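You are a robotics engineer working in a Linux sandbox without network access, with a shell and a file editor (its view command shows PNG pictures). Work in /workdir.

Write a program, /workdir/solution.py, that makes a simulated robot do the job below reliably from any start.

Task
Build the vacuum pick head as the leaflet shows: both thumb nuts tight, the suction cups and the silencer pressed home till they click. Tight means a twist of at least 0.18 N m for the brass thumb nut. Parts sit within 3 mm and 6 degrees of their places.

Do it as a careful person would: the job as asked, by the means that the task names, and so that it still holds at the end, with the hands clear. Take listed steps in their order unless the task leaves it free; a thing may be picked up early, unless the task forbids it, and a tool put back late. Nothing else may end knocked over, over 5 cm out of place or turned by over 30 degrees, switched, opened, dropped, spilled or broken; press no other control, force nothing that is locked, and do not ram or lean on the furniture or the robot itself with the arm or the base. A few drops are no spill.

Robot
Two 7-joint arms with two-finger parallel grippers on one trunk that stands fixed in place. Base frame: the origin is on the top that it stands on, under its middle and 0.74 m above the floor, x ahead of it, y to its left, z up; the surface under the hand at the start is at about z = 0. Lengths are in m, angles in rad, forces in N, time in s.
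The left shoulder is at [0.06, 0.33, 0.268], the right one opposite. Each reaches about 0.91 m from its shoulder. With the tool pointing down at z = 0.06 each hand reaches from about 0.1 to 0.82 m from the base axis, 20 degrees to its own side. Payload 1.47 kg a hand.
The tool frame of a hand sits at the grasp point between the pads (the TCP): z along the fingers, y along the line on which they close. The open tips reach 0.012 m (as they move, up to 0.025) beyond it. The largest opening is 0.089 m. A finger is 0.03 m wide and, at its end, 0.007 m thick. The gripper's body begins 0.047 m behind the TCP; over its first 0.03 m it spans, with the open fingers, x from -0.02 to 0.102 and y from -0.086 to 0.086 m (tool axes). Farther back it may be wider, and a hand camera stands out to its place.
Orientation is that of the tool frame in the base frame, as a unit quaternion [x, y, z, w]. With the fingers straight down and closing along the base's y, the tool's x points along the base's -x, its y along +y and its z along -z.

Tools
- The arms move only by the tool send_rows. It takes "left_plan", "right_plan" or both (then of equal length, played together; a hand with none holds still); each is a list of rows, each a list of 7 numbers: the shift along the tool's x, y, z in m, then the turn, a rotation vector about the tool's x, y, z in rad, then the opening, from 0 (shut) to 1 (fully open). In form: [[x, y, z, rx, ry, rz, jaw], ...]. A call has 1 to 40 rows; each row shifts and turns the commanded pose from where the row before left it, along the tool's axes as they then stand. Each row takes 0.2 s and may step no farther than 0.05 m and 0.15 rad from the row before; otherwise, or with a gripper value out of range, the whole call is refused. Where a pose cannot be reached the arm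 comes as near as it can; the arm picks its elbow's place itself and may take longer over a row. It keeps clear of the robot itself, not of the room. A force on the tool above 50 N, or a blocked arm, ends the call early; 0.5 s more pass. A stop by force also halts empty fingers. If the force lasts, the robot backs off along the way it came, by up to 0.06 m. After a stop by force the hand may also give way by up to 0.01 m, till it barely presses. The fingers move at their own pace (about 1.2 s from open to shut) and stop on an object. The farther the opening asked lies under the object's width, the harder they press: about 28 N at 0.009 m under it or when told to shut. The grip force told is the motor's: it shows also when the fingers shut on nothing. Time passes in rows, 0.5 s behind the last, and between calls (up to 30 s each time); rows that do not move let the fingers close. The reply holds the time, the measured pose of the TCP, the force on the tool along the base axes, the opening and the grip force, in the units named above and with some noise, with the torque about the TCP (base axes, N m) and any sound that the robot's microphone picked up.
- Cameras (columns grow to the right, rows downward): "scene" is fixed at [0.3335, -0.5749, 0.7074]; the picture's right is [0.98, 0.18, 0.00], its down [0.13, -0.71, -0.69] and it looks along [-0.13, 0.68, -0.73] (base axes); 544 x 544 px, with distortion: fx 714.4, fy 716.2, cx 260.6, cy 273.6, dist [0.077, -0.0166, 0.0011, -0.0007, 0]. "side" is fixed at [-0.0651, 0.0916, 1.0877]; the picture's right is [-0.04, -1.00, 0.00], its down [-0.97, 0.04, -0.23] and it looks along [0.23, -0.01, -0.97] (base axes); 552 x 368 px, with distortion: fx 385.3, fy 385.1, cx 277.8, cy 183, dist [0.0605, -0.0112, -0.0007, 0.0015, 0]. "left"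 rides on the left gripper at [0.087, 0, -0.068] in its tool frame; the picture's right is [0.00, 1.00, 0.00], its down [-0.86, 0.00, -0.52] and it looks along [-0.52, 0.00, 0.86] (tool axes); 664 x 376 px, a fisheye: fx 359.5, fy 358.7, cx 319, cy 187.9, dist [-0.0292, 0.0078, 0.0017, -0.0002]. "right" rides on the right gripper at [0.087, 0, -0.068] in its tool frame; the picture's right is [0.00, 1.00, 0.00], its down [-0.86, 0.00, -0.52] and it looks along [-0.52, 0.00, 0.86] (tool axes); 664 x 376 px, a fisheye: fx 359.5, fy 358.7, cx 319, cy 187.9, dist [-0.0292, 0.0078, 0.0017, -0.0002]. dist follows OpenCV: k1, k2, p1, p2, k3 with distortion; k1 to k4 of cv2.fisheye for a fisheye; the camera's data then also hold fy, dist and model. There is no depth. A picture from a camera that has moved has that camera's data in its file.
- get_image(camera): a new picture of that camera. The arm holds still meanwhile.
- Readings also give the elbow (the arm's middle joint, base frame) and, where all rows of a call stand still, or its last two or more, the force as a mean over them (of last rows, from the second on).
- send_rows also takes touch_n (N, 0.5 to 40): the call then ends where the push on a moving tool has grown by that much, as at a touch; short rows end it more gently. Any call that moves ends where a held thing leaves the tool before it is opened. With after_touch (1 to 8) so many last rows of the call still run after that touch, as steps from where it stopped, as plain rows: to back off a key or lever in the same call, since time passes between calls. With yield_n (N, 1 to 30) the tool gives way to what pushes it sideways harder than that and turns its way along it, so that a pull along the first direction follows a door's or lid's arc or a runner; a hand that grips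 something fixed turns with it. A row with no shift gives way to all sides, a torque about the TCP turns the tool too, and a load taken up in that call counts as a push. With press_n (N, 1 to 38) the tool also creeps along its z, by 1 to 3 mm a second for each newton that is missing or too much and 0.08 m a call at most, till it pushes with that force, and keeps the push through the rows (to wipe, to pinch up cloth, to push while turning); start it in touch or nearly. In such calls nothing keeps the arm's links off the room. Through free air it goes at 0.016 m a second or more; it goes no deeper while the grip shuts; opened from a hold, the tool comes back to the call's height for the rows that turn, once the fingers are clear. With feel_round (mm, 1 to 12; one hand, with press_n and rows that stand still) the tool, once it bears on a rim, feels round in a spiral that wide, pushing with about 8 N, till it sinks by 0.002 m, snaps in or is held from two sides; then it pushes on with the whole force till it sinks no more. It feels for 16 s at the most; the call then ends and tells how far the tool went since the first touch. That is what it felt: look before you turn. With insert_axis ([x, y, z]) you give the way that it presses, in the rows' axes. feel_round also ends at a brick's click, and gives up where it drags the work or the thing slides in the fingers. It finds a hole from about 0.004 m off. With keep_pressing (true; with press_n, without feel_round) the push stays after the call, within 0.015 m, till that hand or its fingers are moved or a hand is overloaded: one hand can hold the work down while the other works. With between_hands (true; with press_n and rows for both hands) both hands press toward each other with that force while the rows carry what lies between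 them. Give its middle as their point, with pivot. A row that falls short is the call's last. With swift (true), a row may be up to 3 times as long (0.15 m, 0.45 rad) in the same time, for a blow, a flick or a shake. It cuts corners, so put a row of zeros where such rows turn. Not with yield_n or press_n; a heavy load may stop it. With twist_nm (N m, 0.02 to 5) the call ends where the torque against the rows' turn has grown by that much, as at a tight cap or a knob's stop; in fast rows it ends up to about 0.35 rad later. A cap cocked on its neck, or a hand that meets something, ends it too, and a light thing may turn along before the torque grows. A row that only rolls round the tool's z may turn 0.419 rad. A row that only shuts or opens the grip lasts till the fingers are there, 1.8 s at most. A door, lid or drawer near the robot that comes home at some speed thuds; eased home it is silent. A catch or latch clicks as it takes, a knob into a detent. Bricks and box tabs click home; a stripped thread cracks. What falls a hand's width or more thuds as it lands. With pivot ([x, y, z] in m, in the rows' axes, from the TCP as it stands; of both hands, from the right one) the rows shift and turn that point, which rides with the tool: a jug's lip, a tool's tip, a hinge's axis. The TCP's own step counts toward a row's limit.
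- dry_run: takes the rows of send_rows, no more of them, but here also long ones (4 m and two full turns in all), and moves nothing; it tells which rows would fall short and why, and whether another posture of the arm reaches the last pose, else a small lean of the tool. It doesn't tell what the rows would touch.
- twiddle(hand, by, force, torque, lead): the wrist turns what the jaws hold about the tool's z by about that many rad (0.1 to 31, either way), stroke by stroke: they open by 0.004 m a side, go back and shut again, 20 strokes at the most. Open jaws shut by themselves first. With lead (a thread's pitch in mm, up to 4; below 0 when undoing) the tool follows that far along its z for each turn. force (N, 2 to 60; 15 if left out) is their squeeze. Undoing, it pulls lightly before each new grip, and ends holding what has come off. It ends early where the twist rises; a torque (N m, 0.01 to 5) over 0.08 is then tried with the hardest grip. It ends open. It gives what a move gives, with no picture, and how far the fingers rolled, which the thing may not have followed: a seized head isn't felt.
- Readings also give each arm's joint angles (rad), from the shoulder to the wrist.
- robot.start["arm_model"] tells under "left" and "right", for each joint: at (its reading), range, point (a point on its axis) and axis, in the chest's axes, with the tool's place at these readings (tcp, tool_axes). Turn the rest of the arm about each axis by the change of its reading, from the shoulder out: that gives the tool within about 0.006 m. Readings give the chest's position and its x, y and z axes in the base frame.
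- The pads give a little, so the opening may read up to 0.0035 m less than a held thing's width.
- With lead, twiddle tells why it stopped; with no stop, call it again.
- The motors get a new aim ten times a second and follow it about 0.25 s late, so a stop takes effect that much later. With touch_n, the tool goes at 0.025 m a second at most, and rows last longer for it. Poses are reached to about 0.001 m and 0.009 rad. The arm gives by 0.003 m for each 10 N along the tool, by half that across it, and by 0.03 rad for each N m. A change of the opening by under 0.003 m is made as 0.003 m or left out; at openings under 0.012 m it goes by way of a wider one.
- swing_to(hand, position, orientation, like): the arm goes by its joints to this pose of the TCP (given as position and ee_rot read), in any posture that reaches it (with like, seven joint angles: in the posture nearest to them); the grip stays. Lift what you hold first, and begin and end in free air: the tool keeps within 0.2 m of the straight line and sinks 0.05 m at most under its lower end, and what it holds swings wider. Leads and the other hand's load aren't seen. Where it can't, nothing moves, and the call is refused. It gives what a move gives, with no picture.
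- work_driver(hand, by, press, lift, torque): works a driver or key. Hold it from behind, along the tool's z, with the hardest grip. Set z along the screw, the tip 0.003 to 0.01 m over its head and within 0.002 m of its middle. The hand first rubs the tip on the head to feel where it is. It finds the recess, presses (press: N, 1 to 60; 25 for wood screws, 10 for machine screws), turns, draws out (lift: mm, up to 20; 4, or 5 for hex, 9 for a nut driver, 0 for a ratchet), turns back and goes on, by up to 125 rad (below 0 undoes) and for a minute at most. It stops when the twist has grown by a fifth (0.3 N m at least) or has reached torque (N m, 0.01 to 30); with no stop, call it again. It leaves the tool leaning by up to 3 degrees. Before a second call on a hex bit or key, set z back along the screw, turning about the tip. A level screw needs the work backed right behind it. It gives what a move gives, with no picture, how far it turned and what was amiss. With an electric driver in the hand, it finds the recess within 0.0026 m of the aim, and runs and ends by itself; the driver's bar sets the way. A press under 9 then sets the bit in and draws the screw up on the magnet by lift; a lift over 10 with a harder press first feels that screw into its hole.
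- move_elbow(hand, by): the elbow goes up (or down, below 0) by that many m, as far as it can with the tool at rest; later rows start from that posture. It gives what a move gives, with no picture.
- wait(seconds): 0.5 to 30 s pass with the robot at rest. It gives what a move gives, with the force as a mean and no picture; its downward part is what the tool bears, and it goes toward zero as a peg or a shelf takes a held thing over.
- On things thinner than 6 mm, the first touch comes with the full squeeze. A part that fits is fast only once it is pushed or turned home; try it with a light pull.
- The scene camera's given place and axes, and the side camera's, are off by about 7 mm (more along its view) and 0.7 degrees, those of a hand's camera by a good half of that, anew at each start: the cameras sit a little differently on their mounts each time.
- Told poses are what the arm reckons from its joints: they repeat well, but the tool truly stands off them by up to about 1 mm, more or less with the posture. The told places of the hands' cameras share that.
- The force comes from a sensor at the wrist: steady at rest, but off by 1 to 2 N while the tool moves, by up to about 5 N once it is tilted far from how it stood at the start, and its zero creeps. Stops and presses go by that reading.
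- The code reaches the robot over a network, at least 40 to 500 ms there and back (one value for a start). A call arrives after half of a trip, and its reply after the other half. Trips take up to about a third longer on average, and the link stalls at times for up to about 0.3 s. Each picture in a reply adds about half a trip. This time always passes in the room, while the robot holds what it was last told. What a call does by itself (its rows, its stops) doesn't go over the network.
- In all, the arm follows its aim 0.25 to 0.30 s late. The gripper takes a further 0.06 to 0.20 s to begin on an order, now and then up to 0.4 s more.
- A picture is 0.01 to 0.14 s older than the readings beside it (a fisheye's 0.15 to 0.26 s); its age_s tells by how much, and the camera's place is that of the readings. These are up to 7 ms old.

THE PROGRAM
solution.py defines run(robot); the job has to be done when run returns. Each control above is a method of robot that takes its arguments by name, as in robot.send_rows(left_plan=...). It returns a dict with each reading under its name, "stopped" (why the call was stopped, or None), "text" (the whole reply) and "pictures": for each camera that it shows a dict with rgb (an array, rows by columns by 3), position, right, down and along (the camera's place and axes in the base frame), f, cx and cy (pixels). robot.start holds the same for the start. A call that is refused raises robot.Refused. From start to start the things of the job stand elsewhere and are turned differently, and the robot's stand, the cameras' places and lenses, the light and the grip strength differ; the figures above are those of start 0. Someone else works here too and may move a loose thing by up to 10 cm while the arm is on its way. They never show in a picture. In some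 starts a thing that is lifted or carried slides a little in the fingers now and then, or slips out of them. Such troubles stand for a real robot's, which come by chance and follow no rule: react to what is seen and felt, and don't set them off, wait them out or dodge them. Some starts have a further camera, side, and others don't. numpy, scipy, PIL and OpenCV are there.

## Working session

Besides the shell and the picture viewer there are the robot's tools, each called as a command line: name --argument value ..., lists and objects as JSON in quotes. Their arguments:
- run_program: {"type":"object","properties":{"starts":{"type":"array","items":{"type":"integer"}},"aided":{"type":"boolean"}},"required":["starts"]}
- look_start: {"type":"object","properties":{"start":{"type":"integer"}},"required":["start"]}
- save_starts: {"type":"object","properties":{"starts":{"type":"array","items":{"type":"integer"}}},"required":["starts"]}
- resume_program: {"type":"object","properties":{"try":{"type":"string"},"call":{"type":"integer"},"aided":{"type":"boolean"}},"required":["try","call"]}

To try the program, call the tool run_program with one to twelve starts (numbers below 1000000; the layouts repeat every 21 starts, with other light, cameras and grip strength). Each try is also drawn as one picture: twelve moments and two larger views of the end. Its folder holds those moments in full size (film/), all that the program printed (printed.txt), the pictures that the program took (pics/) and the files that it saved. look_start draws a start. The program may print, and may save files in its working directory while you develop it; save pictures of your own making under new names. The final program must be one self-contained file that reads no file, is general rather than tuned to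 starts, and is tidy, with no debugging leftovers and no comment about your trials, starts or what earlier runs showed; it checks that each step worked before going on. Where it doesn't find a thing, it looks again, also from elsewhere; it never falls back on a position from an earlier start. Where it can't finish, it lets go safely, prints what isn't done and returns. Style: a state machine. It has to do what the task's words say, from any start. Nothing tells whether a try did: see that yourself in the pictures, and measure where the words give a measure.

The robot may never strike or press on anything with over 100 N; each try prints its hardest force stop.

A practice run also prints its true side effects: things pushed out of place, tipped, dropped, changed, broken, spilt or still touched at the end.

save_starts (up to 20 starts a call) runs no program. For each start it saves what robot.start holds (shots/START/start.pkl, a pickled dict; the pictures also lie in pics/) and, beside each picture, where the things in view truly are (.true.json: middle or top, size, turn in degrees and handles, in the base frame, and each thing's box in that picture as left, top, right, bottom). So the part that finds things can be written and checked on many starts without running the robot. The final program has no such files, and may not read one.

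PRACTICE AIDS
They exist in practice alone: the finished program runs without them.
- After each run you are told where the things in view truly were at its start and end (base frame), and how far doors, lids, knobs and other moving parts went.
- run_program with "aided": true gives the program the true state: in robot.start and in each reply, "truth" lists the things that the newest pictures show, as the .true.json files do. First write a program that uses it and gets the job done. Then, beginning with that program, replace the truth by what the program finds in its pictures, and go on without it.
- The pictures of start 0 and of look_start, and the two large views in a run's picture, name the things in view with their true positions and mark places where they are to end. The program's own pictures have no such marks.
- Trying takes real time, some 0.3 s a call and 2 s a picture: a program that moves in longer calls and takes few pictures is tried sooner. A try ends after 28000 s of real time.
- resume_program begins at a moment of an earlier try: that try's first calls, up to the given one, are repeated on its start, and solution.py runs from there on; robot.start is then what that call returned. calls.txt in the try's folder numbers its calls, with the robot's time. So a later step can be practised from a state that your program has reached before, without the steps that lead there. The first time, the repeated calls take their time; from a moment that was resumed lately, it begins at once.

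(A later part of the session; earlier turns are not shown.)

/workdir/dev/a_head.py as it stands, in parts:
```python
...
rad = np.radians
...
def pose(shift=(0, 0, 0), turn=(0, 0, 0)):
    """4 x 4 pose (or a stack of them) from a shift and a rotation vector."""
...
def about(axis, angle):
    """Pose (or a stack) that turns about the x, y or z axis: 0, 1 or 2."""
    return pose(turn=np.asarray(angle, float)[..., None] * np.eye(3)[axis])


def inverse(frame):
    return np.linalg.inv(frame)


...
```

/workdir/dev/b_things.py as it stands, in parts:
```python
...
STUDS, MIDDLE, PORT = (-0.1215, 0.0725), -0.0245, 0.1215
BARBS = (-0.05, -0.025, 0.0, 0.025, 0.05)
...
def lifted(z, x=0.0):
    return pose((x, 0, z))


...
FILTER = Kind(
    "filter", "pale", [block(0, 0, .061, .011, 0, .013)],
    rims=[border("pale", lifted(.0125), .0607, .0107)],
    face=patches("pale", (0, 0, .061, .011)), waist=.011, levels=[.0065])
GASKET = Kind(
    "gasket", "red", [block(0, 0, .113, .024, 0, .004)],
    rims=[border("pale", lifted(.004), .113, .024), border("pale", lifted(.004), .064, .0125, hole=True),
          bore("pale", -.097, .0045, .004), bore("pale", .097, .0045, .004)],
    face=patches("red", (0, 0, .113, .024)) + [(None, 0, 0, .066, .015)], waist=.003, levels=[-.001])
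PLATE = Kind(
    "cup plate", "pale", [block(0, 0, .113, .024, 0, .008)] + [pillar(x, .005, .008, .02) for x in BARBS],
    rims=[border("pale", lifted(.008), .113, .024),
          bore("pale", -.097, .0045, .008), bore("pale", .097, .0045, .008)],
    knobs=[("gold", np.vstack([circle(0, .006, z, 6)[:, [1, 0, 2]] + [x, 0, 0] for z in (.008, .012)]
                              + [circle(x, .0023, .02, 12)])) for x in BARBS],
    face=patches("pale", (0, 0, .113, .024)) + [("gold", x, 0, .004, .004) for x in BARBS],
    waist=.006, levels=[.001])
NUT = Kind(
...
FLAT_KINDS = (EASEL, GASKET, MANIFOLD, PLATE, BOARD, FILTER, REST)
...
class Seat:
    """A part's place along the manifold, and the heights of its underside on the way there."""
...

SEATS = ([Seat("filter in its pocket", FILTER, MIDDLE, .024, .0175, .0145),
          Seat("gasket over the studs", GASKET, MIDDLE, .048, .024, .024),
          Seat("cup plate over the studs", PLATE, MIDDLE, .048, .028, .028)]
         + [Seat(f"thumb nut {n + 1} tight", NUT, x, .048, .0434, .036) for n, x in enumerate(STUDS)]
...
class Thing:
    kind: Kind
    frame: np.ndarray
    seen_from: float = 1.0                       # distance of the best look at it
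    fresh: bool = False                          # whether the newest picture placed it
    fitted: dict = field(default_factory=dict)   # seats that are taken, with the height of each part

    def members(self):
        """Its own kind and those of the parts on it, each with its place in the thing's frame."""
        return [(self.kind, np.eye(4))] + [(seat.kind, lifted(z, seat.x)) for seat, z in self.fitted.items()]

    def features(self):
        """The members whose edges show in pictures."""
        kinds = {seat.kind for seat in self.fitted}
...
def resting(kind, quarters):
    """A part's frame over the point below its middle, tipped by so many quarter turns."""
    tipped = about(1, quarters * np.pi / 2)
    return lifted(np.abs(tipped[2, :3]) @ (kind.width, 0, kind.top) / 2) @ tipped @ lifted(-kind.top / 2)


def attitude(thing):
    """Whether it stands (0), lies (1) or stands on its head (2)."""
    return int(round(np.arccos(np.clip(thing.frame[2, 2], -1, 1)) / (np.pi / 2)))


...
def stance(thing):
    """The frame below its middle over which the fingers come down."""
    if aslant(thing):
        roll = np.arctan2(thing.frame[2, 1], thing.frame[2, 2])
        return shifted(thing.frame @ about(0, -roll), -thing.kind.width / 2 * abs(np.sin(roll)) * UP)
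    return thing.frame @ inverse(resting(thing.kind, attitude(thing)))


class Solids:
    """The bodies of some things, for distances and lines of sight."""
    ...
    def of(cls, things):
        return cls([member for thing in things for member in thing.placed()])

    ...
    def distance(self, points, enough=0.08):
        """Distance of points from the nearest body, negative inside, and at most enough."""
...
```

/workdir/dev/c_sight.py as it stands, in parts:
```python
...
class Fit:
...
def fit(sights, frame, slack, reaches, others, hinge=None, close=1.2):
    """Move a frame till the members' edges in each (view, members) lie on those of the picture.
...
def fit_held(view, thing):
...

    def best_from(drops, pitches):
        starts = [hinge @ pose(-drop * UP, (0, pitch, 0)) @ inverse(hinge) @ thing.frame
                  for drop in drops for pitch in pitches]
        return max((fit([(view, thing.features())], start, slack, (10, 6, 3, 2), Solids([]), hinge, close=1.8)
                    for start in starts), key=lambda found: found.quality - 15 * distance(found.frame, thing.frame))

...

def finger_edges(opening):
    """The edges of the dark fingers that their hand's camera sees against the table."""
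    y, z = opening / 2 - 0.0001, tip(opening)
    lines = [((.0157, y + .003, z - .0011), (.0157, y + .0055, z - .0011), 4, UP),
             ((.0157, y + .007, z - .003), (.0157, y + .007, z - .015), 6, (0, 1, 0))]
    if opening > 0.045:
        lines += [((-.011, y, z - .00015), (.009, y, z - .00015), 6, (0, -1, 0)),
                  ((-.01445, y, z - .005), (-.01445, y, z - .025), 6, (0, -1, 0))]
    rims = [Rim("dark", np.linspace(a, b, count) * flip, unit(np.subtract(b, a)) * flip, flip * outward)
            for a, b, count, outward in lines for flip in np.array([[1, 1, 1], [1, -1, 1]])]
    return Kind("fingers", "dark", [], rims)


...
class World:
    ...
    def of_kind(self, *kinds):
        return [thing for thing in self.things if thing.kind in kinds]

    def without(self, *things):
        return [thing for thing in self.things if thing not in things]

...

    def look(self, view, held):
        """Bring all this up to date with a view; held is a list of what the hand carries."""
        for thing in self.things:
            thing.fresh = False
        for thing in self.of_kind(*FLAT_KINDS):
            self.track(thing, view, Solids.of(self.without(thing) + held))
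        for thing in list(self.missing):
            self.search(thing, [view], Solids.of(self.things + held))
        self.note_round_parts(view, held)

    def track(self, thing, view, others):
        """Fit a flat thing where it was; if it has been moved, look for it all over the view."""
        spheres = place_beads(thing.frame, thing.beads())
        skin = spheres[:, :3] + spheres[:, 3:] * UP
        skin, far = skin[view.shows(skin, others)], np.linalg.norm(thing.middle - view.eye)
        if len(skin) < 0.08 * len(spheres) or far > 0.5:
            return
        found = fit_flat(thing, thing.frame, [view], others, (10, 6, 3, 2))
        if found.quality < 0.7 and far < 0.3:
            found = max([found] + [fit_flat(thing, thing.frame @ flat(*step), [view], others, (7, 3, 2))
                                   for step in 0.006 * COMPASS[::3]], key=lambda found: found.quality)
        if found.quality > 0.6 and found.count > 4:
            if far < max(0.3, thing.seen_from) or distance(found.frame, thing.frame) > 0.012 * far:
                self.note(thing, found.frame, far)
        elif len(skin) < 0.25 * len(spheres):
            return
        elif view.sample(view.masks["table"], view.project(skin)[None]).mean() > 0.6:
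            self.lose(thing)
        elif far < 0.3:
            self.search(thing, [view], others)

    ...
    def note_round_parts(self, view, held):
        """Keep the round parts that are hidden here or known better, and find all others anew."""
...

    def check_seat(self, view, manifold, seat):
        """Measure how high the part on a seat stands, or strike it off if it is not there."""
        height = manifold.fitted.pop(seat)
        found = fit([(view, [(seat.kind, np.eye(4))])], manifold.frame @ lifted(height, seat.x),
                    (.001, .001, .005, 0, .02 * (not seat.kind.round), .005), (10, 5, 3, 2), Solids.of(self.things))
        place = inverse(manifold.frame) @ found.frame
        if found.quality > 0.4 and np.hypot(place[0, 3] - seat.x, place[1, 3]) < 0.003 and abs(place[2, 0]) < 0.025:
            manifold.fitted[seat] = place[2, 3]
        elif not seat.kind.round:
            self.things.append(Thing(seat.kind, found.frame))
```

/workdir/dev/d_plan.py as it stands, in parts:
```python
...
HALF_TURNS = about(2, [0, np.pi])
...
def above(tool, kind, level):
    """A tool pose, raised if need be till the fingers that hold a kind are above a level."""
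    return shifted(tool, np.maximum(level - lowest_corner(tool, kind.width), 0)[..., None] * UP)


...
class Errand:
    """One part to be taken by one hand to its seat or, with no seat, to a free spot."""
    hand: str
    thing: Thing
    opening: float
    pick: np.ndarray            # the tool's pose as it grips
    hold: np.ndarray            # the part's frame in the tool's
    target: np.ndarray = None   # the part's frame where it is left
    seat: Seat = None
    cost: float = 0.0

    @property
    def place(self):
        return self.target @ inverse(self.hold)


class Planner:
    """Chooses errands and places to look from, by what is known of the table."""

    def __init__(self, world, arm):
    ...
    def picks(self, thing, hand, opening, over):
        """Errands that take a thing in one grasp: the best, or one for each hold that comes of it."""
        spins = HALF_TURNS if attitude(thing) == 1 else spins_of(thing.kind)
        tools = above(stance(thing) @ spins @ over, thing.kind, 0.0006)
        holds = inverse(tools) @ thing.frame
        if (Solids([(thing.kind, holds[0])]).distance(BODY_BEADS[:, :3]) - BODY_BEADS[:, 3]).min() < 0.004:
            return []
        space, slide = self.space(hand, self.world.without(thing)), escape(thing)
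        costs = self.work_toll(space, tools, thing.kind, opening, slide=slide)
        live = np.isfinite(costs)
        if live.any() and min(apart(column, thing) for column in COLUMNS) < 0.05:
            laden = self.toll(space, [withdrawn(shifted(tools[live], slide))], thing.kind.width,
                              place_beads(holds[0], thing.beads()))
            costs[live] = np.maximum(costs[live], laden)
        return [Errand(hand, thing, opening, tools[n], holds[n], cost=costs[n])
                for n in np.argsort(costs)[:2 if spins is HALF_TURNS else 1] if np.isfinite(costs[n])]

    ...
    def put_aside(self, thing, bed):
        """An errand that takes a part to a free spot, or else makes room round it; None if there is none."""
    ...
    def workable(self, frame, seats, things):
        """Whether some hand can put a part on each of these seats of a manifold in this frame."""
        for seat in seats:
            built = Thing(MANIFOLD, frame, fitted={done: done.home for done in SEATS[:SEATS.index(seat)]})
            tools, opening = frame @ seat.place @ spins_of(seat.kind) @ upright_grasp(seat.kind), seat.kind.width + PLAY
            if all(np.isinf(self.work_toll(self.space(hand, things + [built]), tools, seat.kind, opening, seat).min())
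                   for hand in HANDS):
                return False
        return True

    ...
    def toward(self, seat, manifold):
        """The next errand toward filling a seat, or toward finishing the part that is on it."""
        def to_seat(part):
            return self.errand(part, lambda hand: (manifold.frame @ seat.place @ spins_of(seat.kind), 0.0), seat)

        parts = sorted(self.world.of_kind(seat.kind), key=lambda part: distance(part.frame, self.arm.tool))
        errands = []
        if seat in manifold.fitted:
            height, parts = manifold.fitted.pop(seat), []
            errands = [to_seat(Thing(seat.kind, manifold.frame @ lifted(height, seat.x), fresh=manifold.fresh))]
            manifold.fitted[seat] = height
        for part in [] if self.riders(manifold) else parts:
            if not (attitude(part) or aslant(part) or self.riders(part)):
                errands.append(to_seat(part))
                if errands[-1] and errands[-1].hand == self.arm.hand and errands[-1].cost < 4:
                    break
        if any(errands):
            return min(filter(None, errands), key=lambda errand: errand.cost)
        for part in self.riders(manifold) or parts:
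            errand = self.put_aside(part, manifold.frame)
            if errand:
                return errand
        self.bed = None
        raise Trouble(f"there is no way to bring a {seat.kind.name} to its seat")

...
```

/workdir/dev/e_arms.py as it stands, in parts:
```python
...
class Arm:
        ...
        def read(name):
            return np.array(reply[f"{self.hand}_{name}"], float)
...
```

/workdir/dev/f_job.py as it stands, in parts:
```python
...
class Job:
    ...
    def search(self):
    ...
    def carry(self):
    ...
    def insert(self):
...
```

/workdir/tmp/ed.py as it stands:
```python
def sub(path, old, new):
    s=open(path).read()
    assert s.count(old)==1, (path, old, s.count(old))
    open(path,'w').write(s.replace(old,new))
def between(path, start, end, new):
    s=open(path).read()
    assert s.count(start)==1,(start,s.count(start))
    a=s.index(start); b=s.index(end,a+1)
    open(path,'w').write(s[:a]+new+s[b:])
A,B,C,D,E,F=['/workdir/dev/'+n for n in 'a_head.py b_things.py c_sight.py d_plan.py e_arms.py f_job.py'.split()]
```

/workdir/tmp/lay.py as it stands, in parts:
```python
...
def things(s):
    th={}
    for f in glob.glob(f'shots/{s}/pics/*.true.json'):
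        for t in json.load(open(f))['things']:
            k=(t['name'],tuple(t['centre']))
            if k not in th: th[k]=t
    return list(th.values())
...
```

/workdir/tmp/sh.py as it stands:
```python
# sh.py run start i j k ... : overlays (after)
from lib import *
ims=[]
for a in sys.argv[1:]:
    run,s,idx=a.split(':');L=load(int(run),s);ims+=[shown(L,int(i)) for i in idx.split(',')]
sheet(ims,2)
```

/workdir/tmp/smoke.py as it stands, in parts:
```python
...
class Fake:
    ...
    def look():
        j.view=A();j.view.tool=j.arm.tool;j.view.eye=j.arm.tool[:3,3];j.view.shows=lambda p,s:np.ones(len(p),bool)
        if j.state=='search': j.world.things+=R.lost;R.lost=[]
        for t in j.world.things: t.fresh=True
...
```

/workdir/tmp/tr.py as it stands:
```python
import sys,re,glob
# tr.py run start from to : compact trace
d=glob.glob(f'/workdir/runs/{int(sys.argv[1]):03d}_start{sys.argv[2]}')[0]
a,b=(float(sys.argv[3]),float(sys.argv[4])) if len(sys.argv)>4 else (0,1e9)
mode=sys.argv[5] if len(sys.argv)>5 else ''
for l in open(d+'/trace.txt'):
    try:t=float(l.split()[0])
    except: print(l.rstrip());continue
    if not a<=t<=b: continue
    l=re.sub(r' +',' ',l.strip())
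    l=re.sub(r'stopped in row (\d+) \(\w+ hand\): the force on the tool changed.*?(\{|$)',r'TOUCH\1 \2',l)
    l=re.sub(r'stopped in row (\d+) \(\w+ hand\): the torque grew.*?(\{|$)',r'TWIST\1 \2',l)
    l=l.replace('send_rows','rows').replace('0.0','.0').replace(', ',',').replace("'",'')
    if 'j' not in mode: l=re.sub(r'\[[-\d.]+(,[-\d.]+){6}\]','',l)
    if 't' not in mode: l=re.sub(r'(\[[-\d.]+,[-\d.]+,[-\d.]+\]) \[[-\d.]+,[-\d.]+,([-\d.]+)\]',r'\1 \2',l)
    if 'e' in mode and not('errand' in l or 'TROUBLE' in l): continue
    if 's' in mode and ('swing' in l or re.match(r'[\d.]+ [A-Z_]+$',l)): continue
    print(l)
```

```bash
cd /workdir/tmp && export OMP_NUM_THREADS=1 && python sh.py 16:14:15,16,17,18,20,28; python tr.py 16 14 140 400 e | cut -c1-170; python t35.py 16 14:16,17,18,20,28
```

```text
174.2 TROUBLE RELEASE a move was cut short
176.3 errand right gasket att 0 -> gasket over the studs cost 1.2 open .064 lean 0 [0.1324 -0.6382 .0497] [0.1324 -0.6382 .0239] cpu 1.5
184.2 TROUBLE GRASP the fingers shut on .0000 m instead of the gasket
189.9 errand right gasket att 0 -> gasket over the studs cost 2.3 open .064 lean -0 [0.1338 -0.6379 .0497] [0.1339 -0.6379 .0239] cpu 1.0
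196.8 errand right gasket att 0 -> gasket over the studs cost 1.1 open .064 lean 0 [0.1214 -0.6347 .0497] [0.1214 -0.6346 .0239] cpu 1.4
204.5 TROUBLE GRASP the fingers shut on .0000 m instead of the gasket
210.2 errand right gasket att 0 -> gasket over the studs cost 2.7 open .064 lean 30 [.0946 -0.6277 .0543] [0.1214 -0.6346 .0239] cpu 1.5
214.9 TROUBLE CHOOSE the gasket does not show clearly
219.1 errand right gasket att 0 -> gasket over the studs cost 2.8 open .064 lean 30 [0.1488 -0.6417 .0543] [0.1214 -0.6346 .0239] cpu 1.5
223.7 errand right gasket att 0 -> gasket over the studs cost 2.1 open .064 lean 30 [0.1532 -0.6424 .0540] [0.1258 -0.6352 .0237] cpu 1.3
259.9 TROUBLE RELEASE a move was cut short
262.0 errand right gasket att 0 -> gasket over the studs cost 2.9 open .064 lean -30 [.0880 -0.6225 .0538] [0.1151 -0.6307 .0238] cpu 2.5
269.0 errand right gasket att 0 -> gasket over the studs cost 2.1 open .064 lean -30 [.0811 -0.6206 .0540] [0.1082 -0.6287 .0240] cpu 1.0
300.6 TROUBLE RELEASE a move was cut short
302.7 TROUBLE CHOOSE the gasket does not show clearly
306.5 errand right gasket att 0 -> gasket over the studs cost 2.6 open .064 lean -0 [.0728 -0.6185 .0491] [.0994 -0.6271 .0237] cpu 1.1
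312.6 errand right gasket att 0 -> gasket over the studs cost 2.3 open .064 lean -15 [.0828 -0.6213 .0525] [0.1113 -0.6305 .0240] cpu 0.9
346.6 TROUBLE RELEASE the gasket is not home
349.6 errand right gasket att 0 -> gasket over the studs cost 1.8 open .064 lean -15 [.0781 -0.6205 .0530] [0.1066 -0.6293 .0240] cpu 0.6
383.0 TROUBLE RELEASE a move was cut short
385.3 errand right gasket att 0 -> gasket over the studs cost 1.8 open .064 lean -15 [.0754 -0.6165 .0522] [0.1036 -0.6262 .0239] cpu 1.7
14 16 FALSE manifold[156, -644, 12]* plate re[240, -488, 7]* cup plat[196, -492, 18]* manifold[156, -644, 12]*
14 17 FALSE manifold[158, -644, 12]* cup plat[196, -492, 18]* manifold[158, -644, 12]*
14 18 manifold@0.18 e[-5, 1, 0] t0/0 cup plat[195, -492, 18]* manifold[98, -629, 12]*
14 20 stale manifold[98, -629, 12] cup plat[195, -492, 18]*
14 28 stale manifold[88, -623, 12] cup plat[196, -492, 18]*
14 5 pictures 0.63s
```

View /workdir/tmp/m.png

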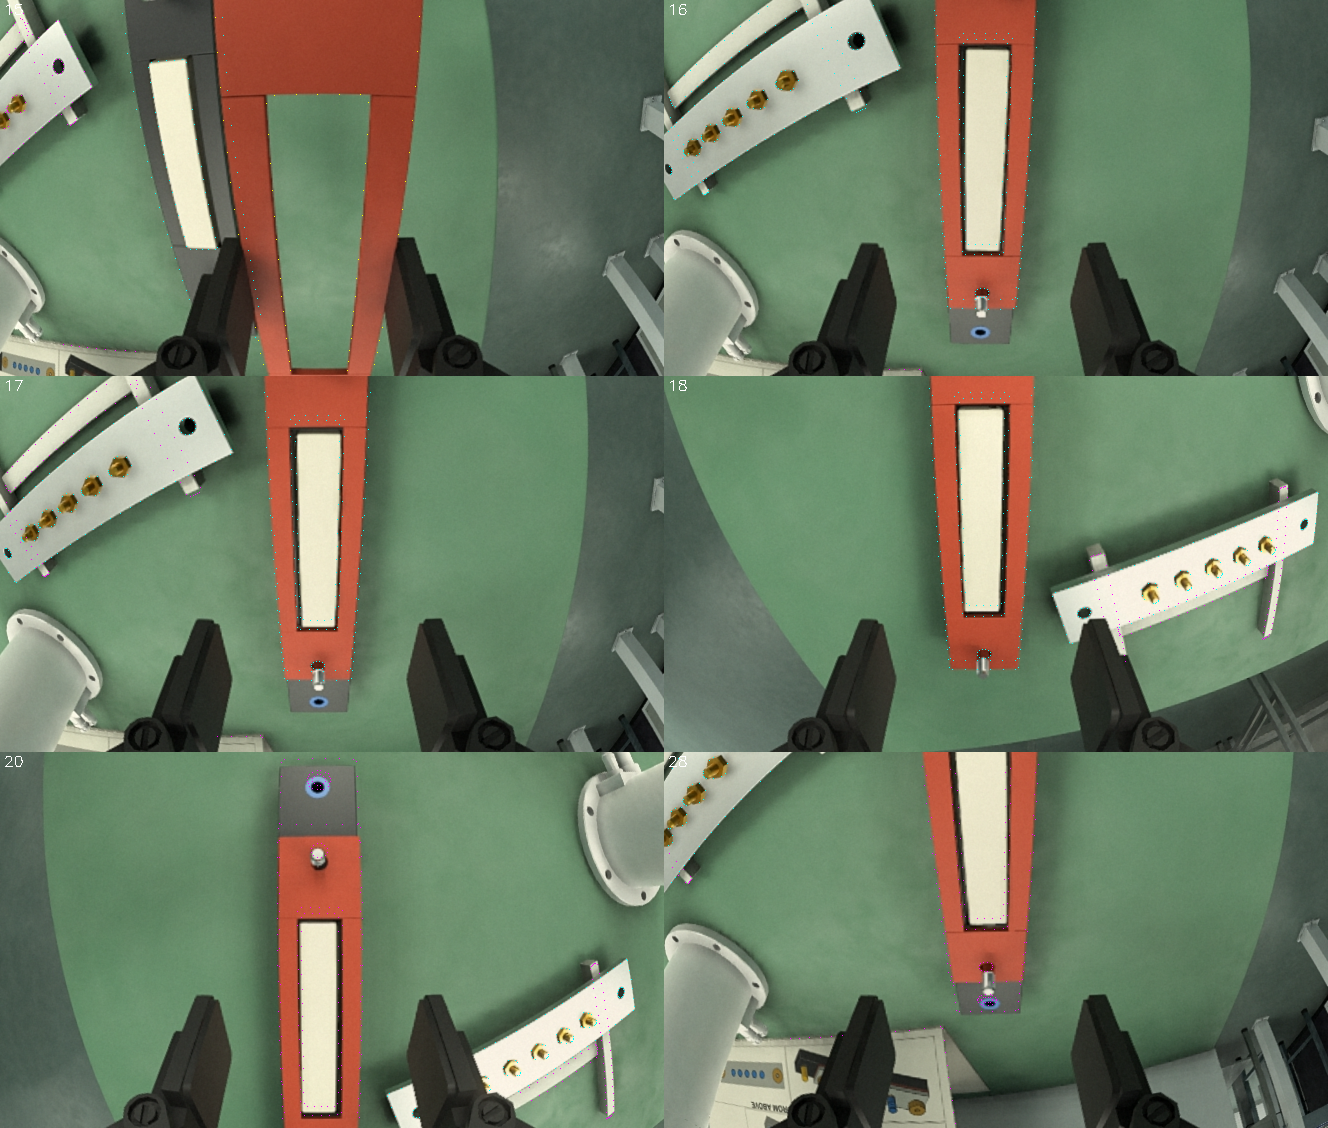

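```bash
cd /workdir/tmp && export OMP_NUM_THREADS=1 && python tr.py 16 17 0 2000 e | cut -c1-150 | awk 'NR>4 && (NR<14 || /gasket/)' | head -40; python tr.py 16 17 0 2000 | grep picture | awk '{printf "%s:%d ", $3,$1}' | cut -c1-600
```

```text
152.7 errand left gasket att 0 -> gasket over the studs cost 4.1 open .064 lean -15 [.0590 0.5470 .0374] [0.3192 -0.1943 .0239] cpu 0.8
165.6 errand left gasket att 0 -> gasket over the studs cost 1.8 open .064 lean -15 [.0593 0.5462 .0377] [0.3192 -0.1943 .0239] cpu 0.8
179.6 TROUBLE CARRY the gasket is not in the fingers
184.3 errand left suction cup att 0 -> aside cost 2.9 open .031 lean 15 [0.2490 0.2972 .0391] [0.2600 0.6200 .0000] cpu 1.5
192.8 errand left suction cup att 0 -> aside cost 2.3 open .031 lean 15 [0.2487 0.2969 .0391] [0.1800 .0800 .0000] cpu 0.9
216.4 errand left cup plate att 0 -> aside cost 2.0 open .064 lean 2 [0.1689 0.6260 .0256] [0.2598 0.6199 .0075] cpu 2.4
229.2 errand left cup plate att 0 -> aside cost 0.6 open .064 lean 1 [0.1684 0.6258 .0242] [0.2199 0.6802 .0078] cpu 1.6
251.9 errand left cup plate att 0 -> aside cost 0.4 open .064 lean 0 [0.2202 0.6802 .0226] [0.2200 0.6800 .0000] cpu 1.7
274.6 errand left cup plate att 0 -> aside cost 0.5 open .064 lean 0 [0.2197 0.6804 .0226] [0.2200 0.6800 .0000] cpu 1.7
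578.3 errand left gasket att 0 -> aside cost 6.7 open .055 lean -30 [0.2772 0.3171 .0272] [0.3600 0.6600 .0000] cpu 1.9
586.3 errand left gasket att 0 -> aside cost 6.5 open .055 lean -30 [0.2772 0.3175 .0272] [0.3600 0.6600 .0000] cpu 1.9
593.3 TROUBLE GRASP the fingers met something above the gasket
598.4 errand left gasket att 0 -> gasket over the studs cost 5.3 open .055 lean 15 [0.2785 0.3856 .0258] [0.3192 -0.1943 .0239] cpu 0.7
604.4 errand left gasket att 0 -> gasket over the studs cost 4.7 open .055 lean 15 [0.2786 0.4142 .0257] [0.3192 -0.1943 .0239] cpu 0.8
610.7 TROUBLE GRASP the fingers met something above the gasket
615.0 errand left gasket att 0 -> gasket over the studs cost 5.2 open .055 lean -15 [0.2786 0.4142 .0258] [0.3192 -0.1943 .0239] cpu 1.0
624.8 errand left gasket att 0 -> gasket over the studs cost 4.6 open .055 lean -15 [0.2790 0.4140 .0257] [0.3192 -0.1943 .0239] cpu 0.7
630.9 TROUBLE GRASP the fingers met something above the gasket
635.3 errand left gasket att 0 -> gasket over the studs cost 5.2 open .055 lean 15 [0.2786 0.3823 .0258] [0.3192 -0.1943 .0239] cpu 1.1
641.0 errand left gasket att 0 -> gasket over the studs cost 5.0 open .055 lean 15 [0.2786 0.3818 .0258] [0.3192 -0.1943 .0239] cpu 1.0
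647.9 TROUBLE GRASP the fingers met something above the gasket
652.2 errand left gasket att 0 -> gasket over the studs cost 5.5 open .055 lean 15 [0.2797 0.4377 .0258] [0.3192 -0.1943 .0239] cpu 1.1
657.7 errand left gasket att 0 -> gasket over the studs cost 5.4 open .055 lean 15 [0.2794 0.4376 .0258] [0.3192 -0.1943 .0239] cpu 1.2
0:13 1:18 2:24 3:31 4:37 5:42 6:48 7:54 8:81 9:98 10:108 11:118 12:134 13:152 14:165 15:184 16:192 17:206 18:216 19:229 20:242 21:251 22:264 23:274 24:287 25:297 26:310 27:320 28:334 29:345 30:357 31:368 32:381 33:391 34:404 35:415 36:428 37:438 38:451 39:462 40:475 41:485 42:498 43:509 44:522 45:532 46:545 47:555 48:568 49:578 50:586 51:598 52:604 53:615 54:624 55:635 56:641 57:652 58:657 59:676 60:696 61:708 62:727 63:747 64:752 65:763 66:852 67:856 68:868 69:984 70:992 71:1004 72:1027 73:1031 74:1043 75:1066 76:1070 77:1083 78:1105 79:1110 80:1122 81:1144 82:1149 83:1163 84:1201 85:1206 86:
```

```bash
cd /workdir/tmp && export OMP_NUM_THREADS=1 && python sh.py 16:17:15,16,50,52; python tr.py 16 17 586 612 s | cut -c1-150; python t35.py 16 17:15,16,50,52
```

```text
586.3 picture 50
586.3 errand left gasket att 0 -> aside cost 6.5 open .055 lean -30 [0.2772 0.3175 .0272] [0.3600 0.6600 .0000] cpu 1.9
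591.8 rows l 4 [0.2775 0.3277 .0442] [-1.7,0.2,-0.1] 0.12 .0548 
593.3 rows l 5 {touch_n: 4} [0.2781 0.3265 .0405] [-1.1,-0.2,0.6] .07 .0548  TOUCH3 
593.3 TROUBLE GRASP the fingers met something above the gasket
597.0 rows l 4 [0.2773 0.3367 0.1073] [-1.2,0.1,0.5] .07 .0548 
598.4 picture 51
598.4 errand left gasket att 0 -> gasket over the studs cost 5.3 open .055 lean 15 [0.2785 0.3856 .0258] [0.3192 -0.1943 .0239] cpu 0.7
604.4 picture 52
604.4 errand left gasket att 0 -> gasket over the studs cost 4.7 open .055 lean 15 [0.2786 0.4142 .0257] [0.3192 -0.1943 .0239] cpu 0.8
608.9 rows l 4 [0.2782 0.4088 .0447] [-1.9,.0,0.4] -.09 .0548 
610.7 rows l 6 {touch_n: 4} [0.2786 0.4113 .0362] [-1.5,0.3,0.3] -.08 .0548  TOUCH4 
610.7 TROUBLE GRASP the fingers met something above the gasket
17 15 leaflet[400, 306, 2]* gasket[280, 415, 7]*
17 16 gasket[279, 412, 2]* thumb nu[156, -85, 8]* suction [246, 300, 12]*
17 50 gasket[279, 412, 2]* suction [267, 197, 12]*
17 52 plate re[98, 567, 7]* gasket[279, 412, 2]*
17 4 pictures 1.41s
```

View /workdir/tmp/m.png

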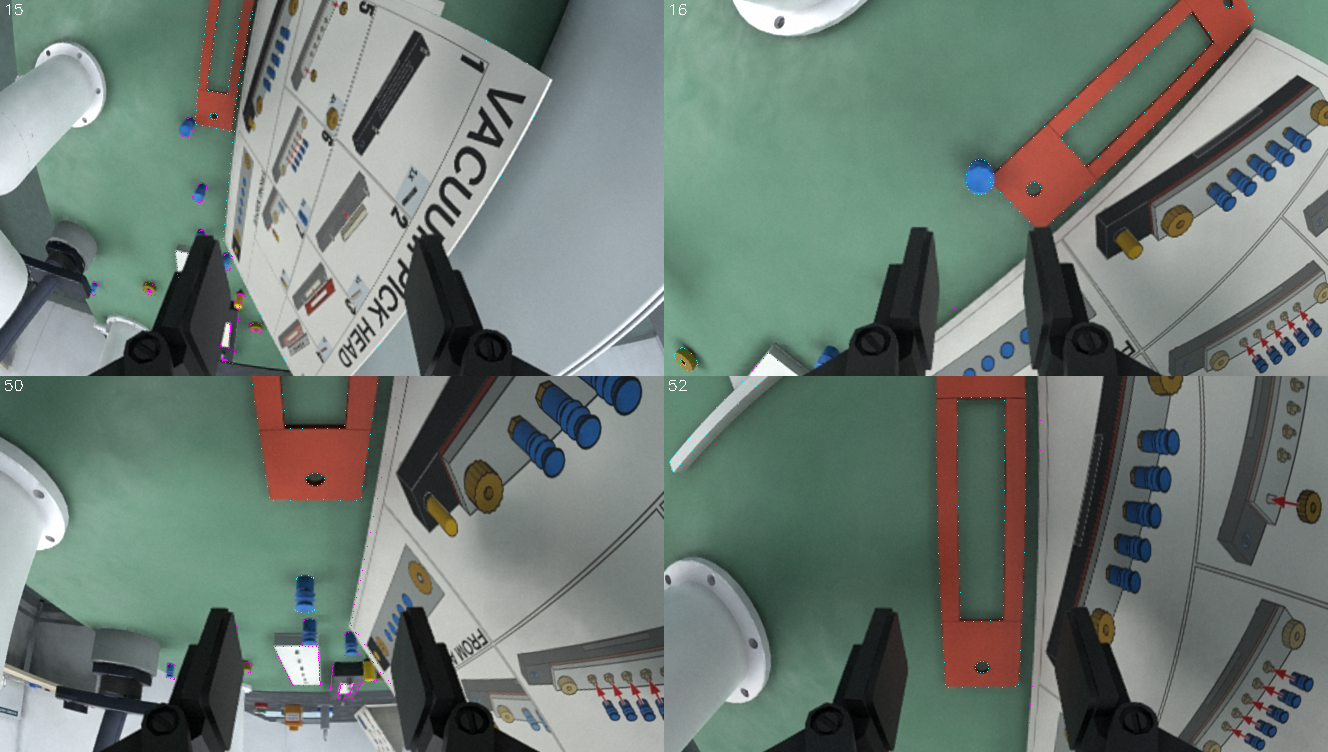

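```bash
cd /workdir && cp -r dev dev_bak_0500
cat > tmp/e1.py <<'E'
import sys; sys.path.insert(0,'/workdir/tmp')
from ed import *
# ---- things
sub(B,'waist=.011, levels=[.0065])','waist=.011, levels=[.004])')
sub(B,'waist=.003, levels=[-.001])','waist=.002, levels=[-.007, -.001])')
sub(B,'waist=.006, levels=[.001])','waist=.005, levels=[-.003, .001])')
sub(B,'''SEATS = ([Seat("filter in its pocket", FILTER, MIDDLE, .024, .0175, .0145),
          Seat("gasket over the studs", GASKET, MIDDLE, .048, .024, .024),
          Seat("cup plate over the studs", PLATE, MIDDLE, .048, .028, .028)]''',
'''SEATS = ([Seat("filter in its pocket", FILTER, MIDDLE, .024, .0205, .0145),
          Seat("gasket over the studs", GASKET, MIDDLE, .048, .032, .024),
          Seat("cup plate over the studs", PLATE, MIDDLE, .048, .032, .028)]''')
sub(B,'''    @property
    def place(self):
        return lifted(self.home, self.x)
''','''    @property
    def place(self):
        return lifted(self.home, self.x)

    def is_home(self, place):
        """Whether a flat part that has this place on the manifold lies all the way down, at both ends."""
        return abs(place[2, 3] - self.home) < 0.003 and abs(place[2, 0]) < 0.025
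''')
sub(B,'# seats that are taken, with the height of each part',"# seats that are taken, with each part's place")
sub(B,'[(seat.kind, lifted(z, seat.x)) for seat, z in self.fitted.items()]','[(seat.kind, place) for seat, place in self.fitted.items()]')
# ---- sight
between(C,'    def best_from(drops, pitches):','def finger_edges','''    def best_from(shifts, pitches):
        starts = [hinge @ pose((shift, 0, -drop), (0, pitch, 0)) @ inverse(hinge) @ thing.frame
                  for shift in shifts for drop in (0, 0.004) for pitch in pitches]
        return max((fit([(view, thing.features())], start, slack, (10, 6, 3, 2), Solids([]), hinge, close=1.8)
                    for start in starts), key=worth)

    def worth(found):
        return found.quality - 15 * min(distance(found.frame, thing.frame), 0.006)

    found = best_from(BARBS if thing.kind is PLATE else [0], [0])
    if found.quality > 0.75 or thing.kind.round:
        return found
    return max(found, best_from([0], rad([4, -4, 8, -8, 14, -14])), key=worth)


''')
between(C,'    def look(self, view, held):','    def track(self','''    def look(self, view, held, seat=None):
        """Bring all this up to date with a view; held is a list of what the hand carries.

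        The part on the seat that is being worked on is measured too: a flat one by itself,
        before it can mislead the manifold's fit, and a round one by that fit.
        """
        for thing in self.things:
            thing.fresh = False
        if seat and not seat.kind.round:
            self.check_seat(view, seat)
        for thing in self.of_kind(*FLAT_KINDS):
            self.track(thing, view, Solids.of(self.without(thing) + held))
        for thing in list(self.missing):
            self.search(thing, [view], Solids.of(self.things + held))
        if seat and seat.kind.round:
            self.check_seat(view, seat)
        self.note_round_parts(view, held)

''')
s=open(C).read(); s=s[:s.index('    def check_seat(self')]+'''    def check_seat(self, view, seat):
        """Measure how the part on a seat stands, or strike it off if it is not there."""
        manifold = next((thing for thing in self.things if seat in thing.fitted), None)
        if not manifold or np.linalg.norm(carry(manifold.frame, seat.place[:3, 3]) - view.eye) > 0.25:
            return
        kind, before = seat.kind, manifold.fitted.pop(seat)
        places, slack = [before, seat.place], (.001, .001, .005, 0, 0, 0)
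        if not kind.round:
            places += [lifted(rise) @ seat.place @ about(1, side * rise / 0.097)
                       for rise in (0.005, 0.011) for side in (1, -1)]
            slack = (.004, .004, .005, 0, .03, .02)
        found = max((fit([(view, [(kind, np.eye(4))])], manifold.frame @ place, slack, (10, 5, 3, 2),
                         Solids.of(self.things)) for place in places), key=lambda found: found.quality)
        place = inverse(manifold.frame) @ found.frame
        if found.shown < 0.2 or (kind.round and not manifold.fresh):
            manifold.fitted[seat] = before
        elif found.quality > 0.4 and np.hypot(place[0, 3] - seat.x, place[1, 3]) < (0.003 if kind.round else 0.008):
            manifold.fitted[seat] = lifted(place[2, 3], seat.x) @ about(1, -np.arcsin(place[2, 0]))
        elif not kind.round:
            self.things.append(Thing(kind, found.frame))
'''
open(C,'w').write(s)
# ---- plan
sub(D,'''        holds = inverse(tools) @ thing.frame
''','''        holds = inverse(tools) @ (thing.frame if spins is HALF_TURNS else
                                  stance(thing) @ spins @ resting(thing.kind, attitude(thing)))
''')
sub(D,'tools = above(stance(thing) @ spins @ over, thing.kind, 0.0006)','tools = above(stance(thing) @ spins @ over, thing.kind, 0.0003)')
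sub(D,'fitted={done: done.home for done in','fitted={done: done.place for done in')
sub(D,'''            height, parts = manifold.fitted.pop(seat), []
            errands = [to_seat(Thing(seat.kind, manifold.frame @ lifted(height, seat.x), fresh=manifold.fresh))]
            manifold.fitted[seat] = height
''','''            place, parts = manifold.fitted.pop(seat), []
            errands = [to_seat(Thing(seat.kind, manifold.frame @ place, fresh=manifold.fresh))]
            manifold.fitted[seat] = place
''')
E
python tmp/e1.py; sed -n '/def toward/,/def renewed/p' dev/d_plan.py | head -5; cat tmp/smoke.py | head -80
```

```text
    def toward(self, seat, manifold):
        """The next errand toward filling a seat, or toward finishing the part that is on it."""
        def to_seat(part):
            return self.errand(part, lambda hand: (manifold.frame @ seat.place @ spins_of(seat.kind), 0.0), seat)

# stand-in robot: runs the state machine with oracle sight and a toy contact model, to catch code errors
import sys
exec(open('tmp/t21.py').read().split("def drawmap")[0])
import traceback,random
class Fake:
    class Refused(Exception): pass
    def __init__(s,seed):
        s.r=random.Random(seed);s.T={h:parked(h) for h in HANDS};s.aim=dict(s.T);s.w={h:WIDEST for h in HANDS};s.job=None;s.n=0;s.heard=None;s.turned=0;s.slipped=False;s.p=float(os.environ.get('P',0));s.floor=None
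        s.start=s.reply()
    def reply(s,stop=None):
        d={'stopped':stop,'text':'every row is in reach','heard':s.heard};s.heard=None;s.n+=1
        for h in HANDS:
            T=s.aim[h].copy();f=np.zeros(3);j=s.job
            if j and j.arm.hand==h and s.level() is not None and T[2,3]<s.level(): f[2]=(s.level()-T[2,3])/.00045;T[2,3]=s.level()
            op=s.w[h] or (0 if s.slipped else j.errand.thing.kind.width)
            d.update({h+'_position':T[:3,3],h+'_ee_rot':Rotation.from_matrix(T[:3,:3]).as_quat(),h+'_joint angles':posture(h,T)[0],h+'_opening':op,h+'_force':f,h+'_wrist_torque':[0,0,.35*(s.turned>37)]})
            if f[2]>22 and s.floor is None and s.r.random()>s.p: d['heard']='snap'
        return d
    def level(s):
        j=s.job;e=j.errand
        if not(j.holding and e.target is not None and np.linalg.norm(e.place[:2,3]-s.aim[e.hand][:2,3])<.01): return None
        return e.place[2,3]+((e.seat.sunk if s.floor is None else e.seat.entry)-e.seat.home if e.seat else 0)
    def dry_run(s,**k): return s.reply()
    def wait(s,seconds): return s.reply()
    def swing_to(s,hand,position,orientation,like):
        if s.r.random()<s.p/3: raise s.Refused('no')
        s.aim[hand]=pose(position,Rotation.from_quat(orientation).as_rotvec());s.turned=0;s.floor=1 if s.r.random()<2*s.p else None
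        if s.job.holding and s.r.random()<s.p/3: s.slipped=True;return s.reply('left the tool')
        return s.reply()
    def send_rows(s,touch_n=None,twist_nm=None,feel_round=None,press_n=None,insert_axis=None,**k):
        (key,rows),=k.items();h=key.split('_')[0];assert 1<=len(rows)<=40,len(rows)
        for r in rows:
            assert np.linalg.norm(r[:3])<=.05 and(np.linalg.norm(r[3:6])<=.15 or np.linalg.norm(r[3:5])==0 and abs(r[5])<=.419) and 0<=r[6]<=1,r
            s.aim[h]=s.aim[h]@pose(r[:3],r[3:6]);s.w[h]=r[6]*WIDEST;s.slipped&=r[6]==0
            if r[6]==0 and r[5]>0: s.turned+=r[5]
            if twist_nm and s.turned>37: return s.reply('torque')
            if touch_n and s.level() is not None and s.aim[h][2,3]<s.level(): s.aim[h][2,3]=s.level();return s.reply('touch')
        if feel_round and s.r.random()>s.p: s.floor=None;s.aim[h][2,3]=s.level();return s.reply('sank')
        return s.reply()
def go(n):
    R=Fake(n);j=R.job=Job(R)
    def survey():
        j.world=world_of(n%21+21);j.planner=Planner(j.world,j.arm)
        for k,c in((NUT,2),(CUP,5)):
            for i in range(c-len(j.world.of_kind(k))): j.world.things.append(Thing(k,flat(.3,-.05*i-.1*(k is NUT))))
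        lose=j.world.lose
        def lose2(t):
            lose(t);j.world.missing=[];R.lost.append(Thing(t.kind,flat(.3,R.r.uniform(-.1,.1),1.)if t.kind is not MANIFOLD else flat(*t.frame[:2,3],yaw_of(t.frame))))
        R.lost=[];j.world.lose=lose2;j.world.check_seat=lambda *a:None
        return State.CHOOSE
    def look():
        j.view=A();j.view.tool=j.arm.tool;j.view.eye=j.arm.tool[:3,3];j.view.shows=lambda p,s:np.ones(len(p),bool)
        if j.state=='search': j.world.things+=R.lost;R.lost=[]
        for t in j.world.things: t.fresh=True
    j.survey=survey;j.look=look
    for st in State:
        if st is State.END: continue
        def w(fn,name):
            def g():
                j.state=name
                try: return fn()
                except(Trouble,R.Refused): raise
                except Exception: traceback.print_exc();os._exit(1)
            return g
        setattr(j,st.name.lower(),w(getattr(j,st.name.lower()),st.name.lower()))
    j.run();print(n,'calls',R.n)
for a in sys.argv[1:]: go(int(a))
```

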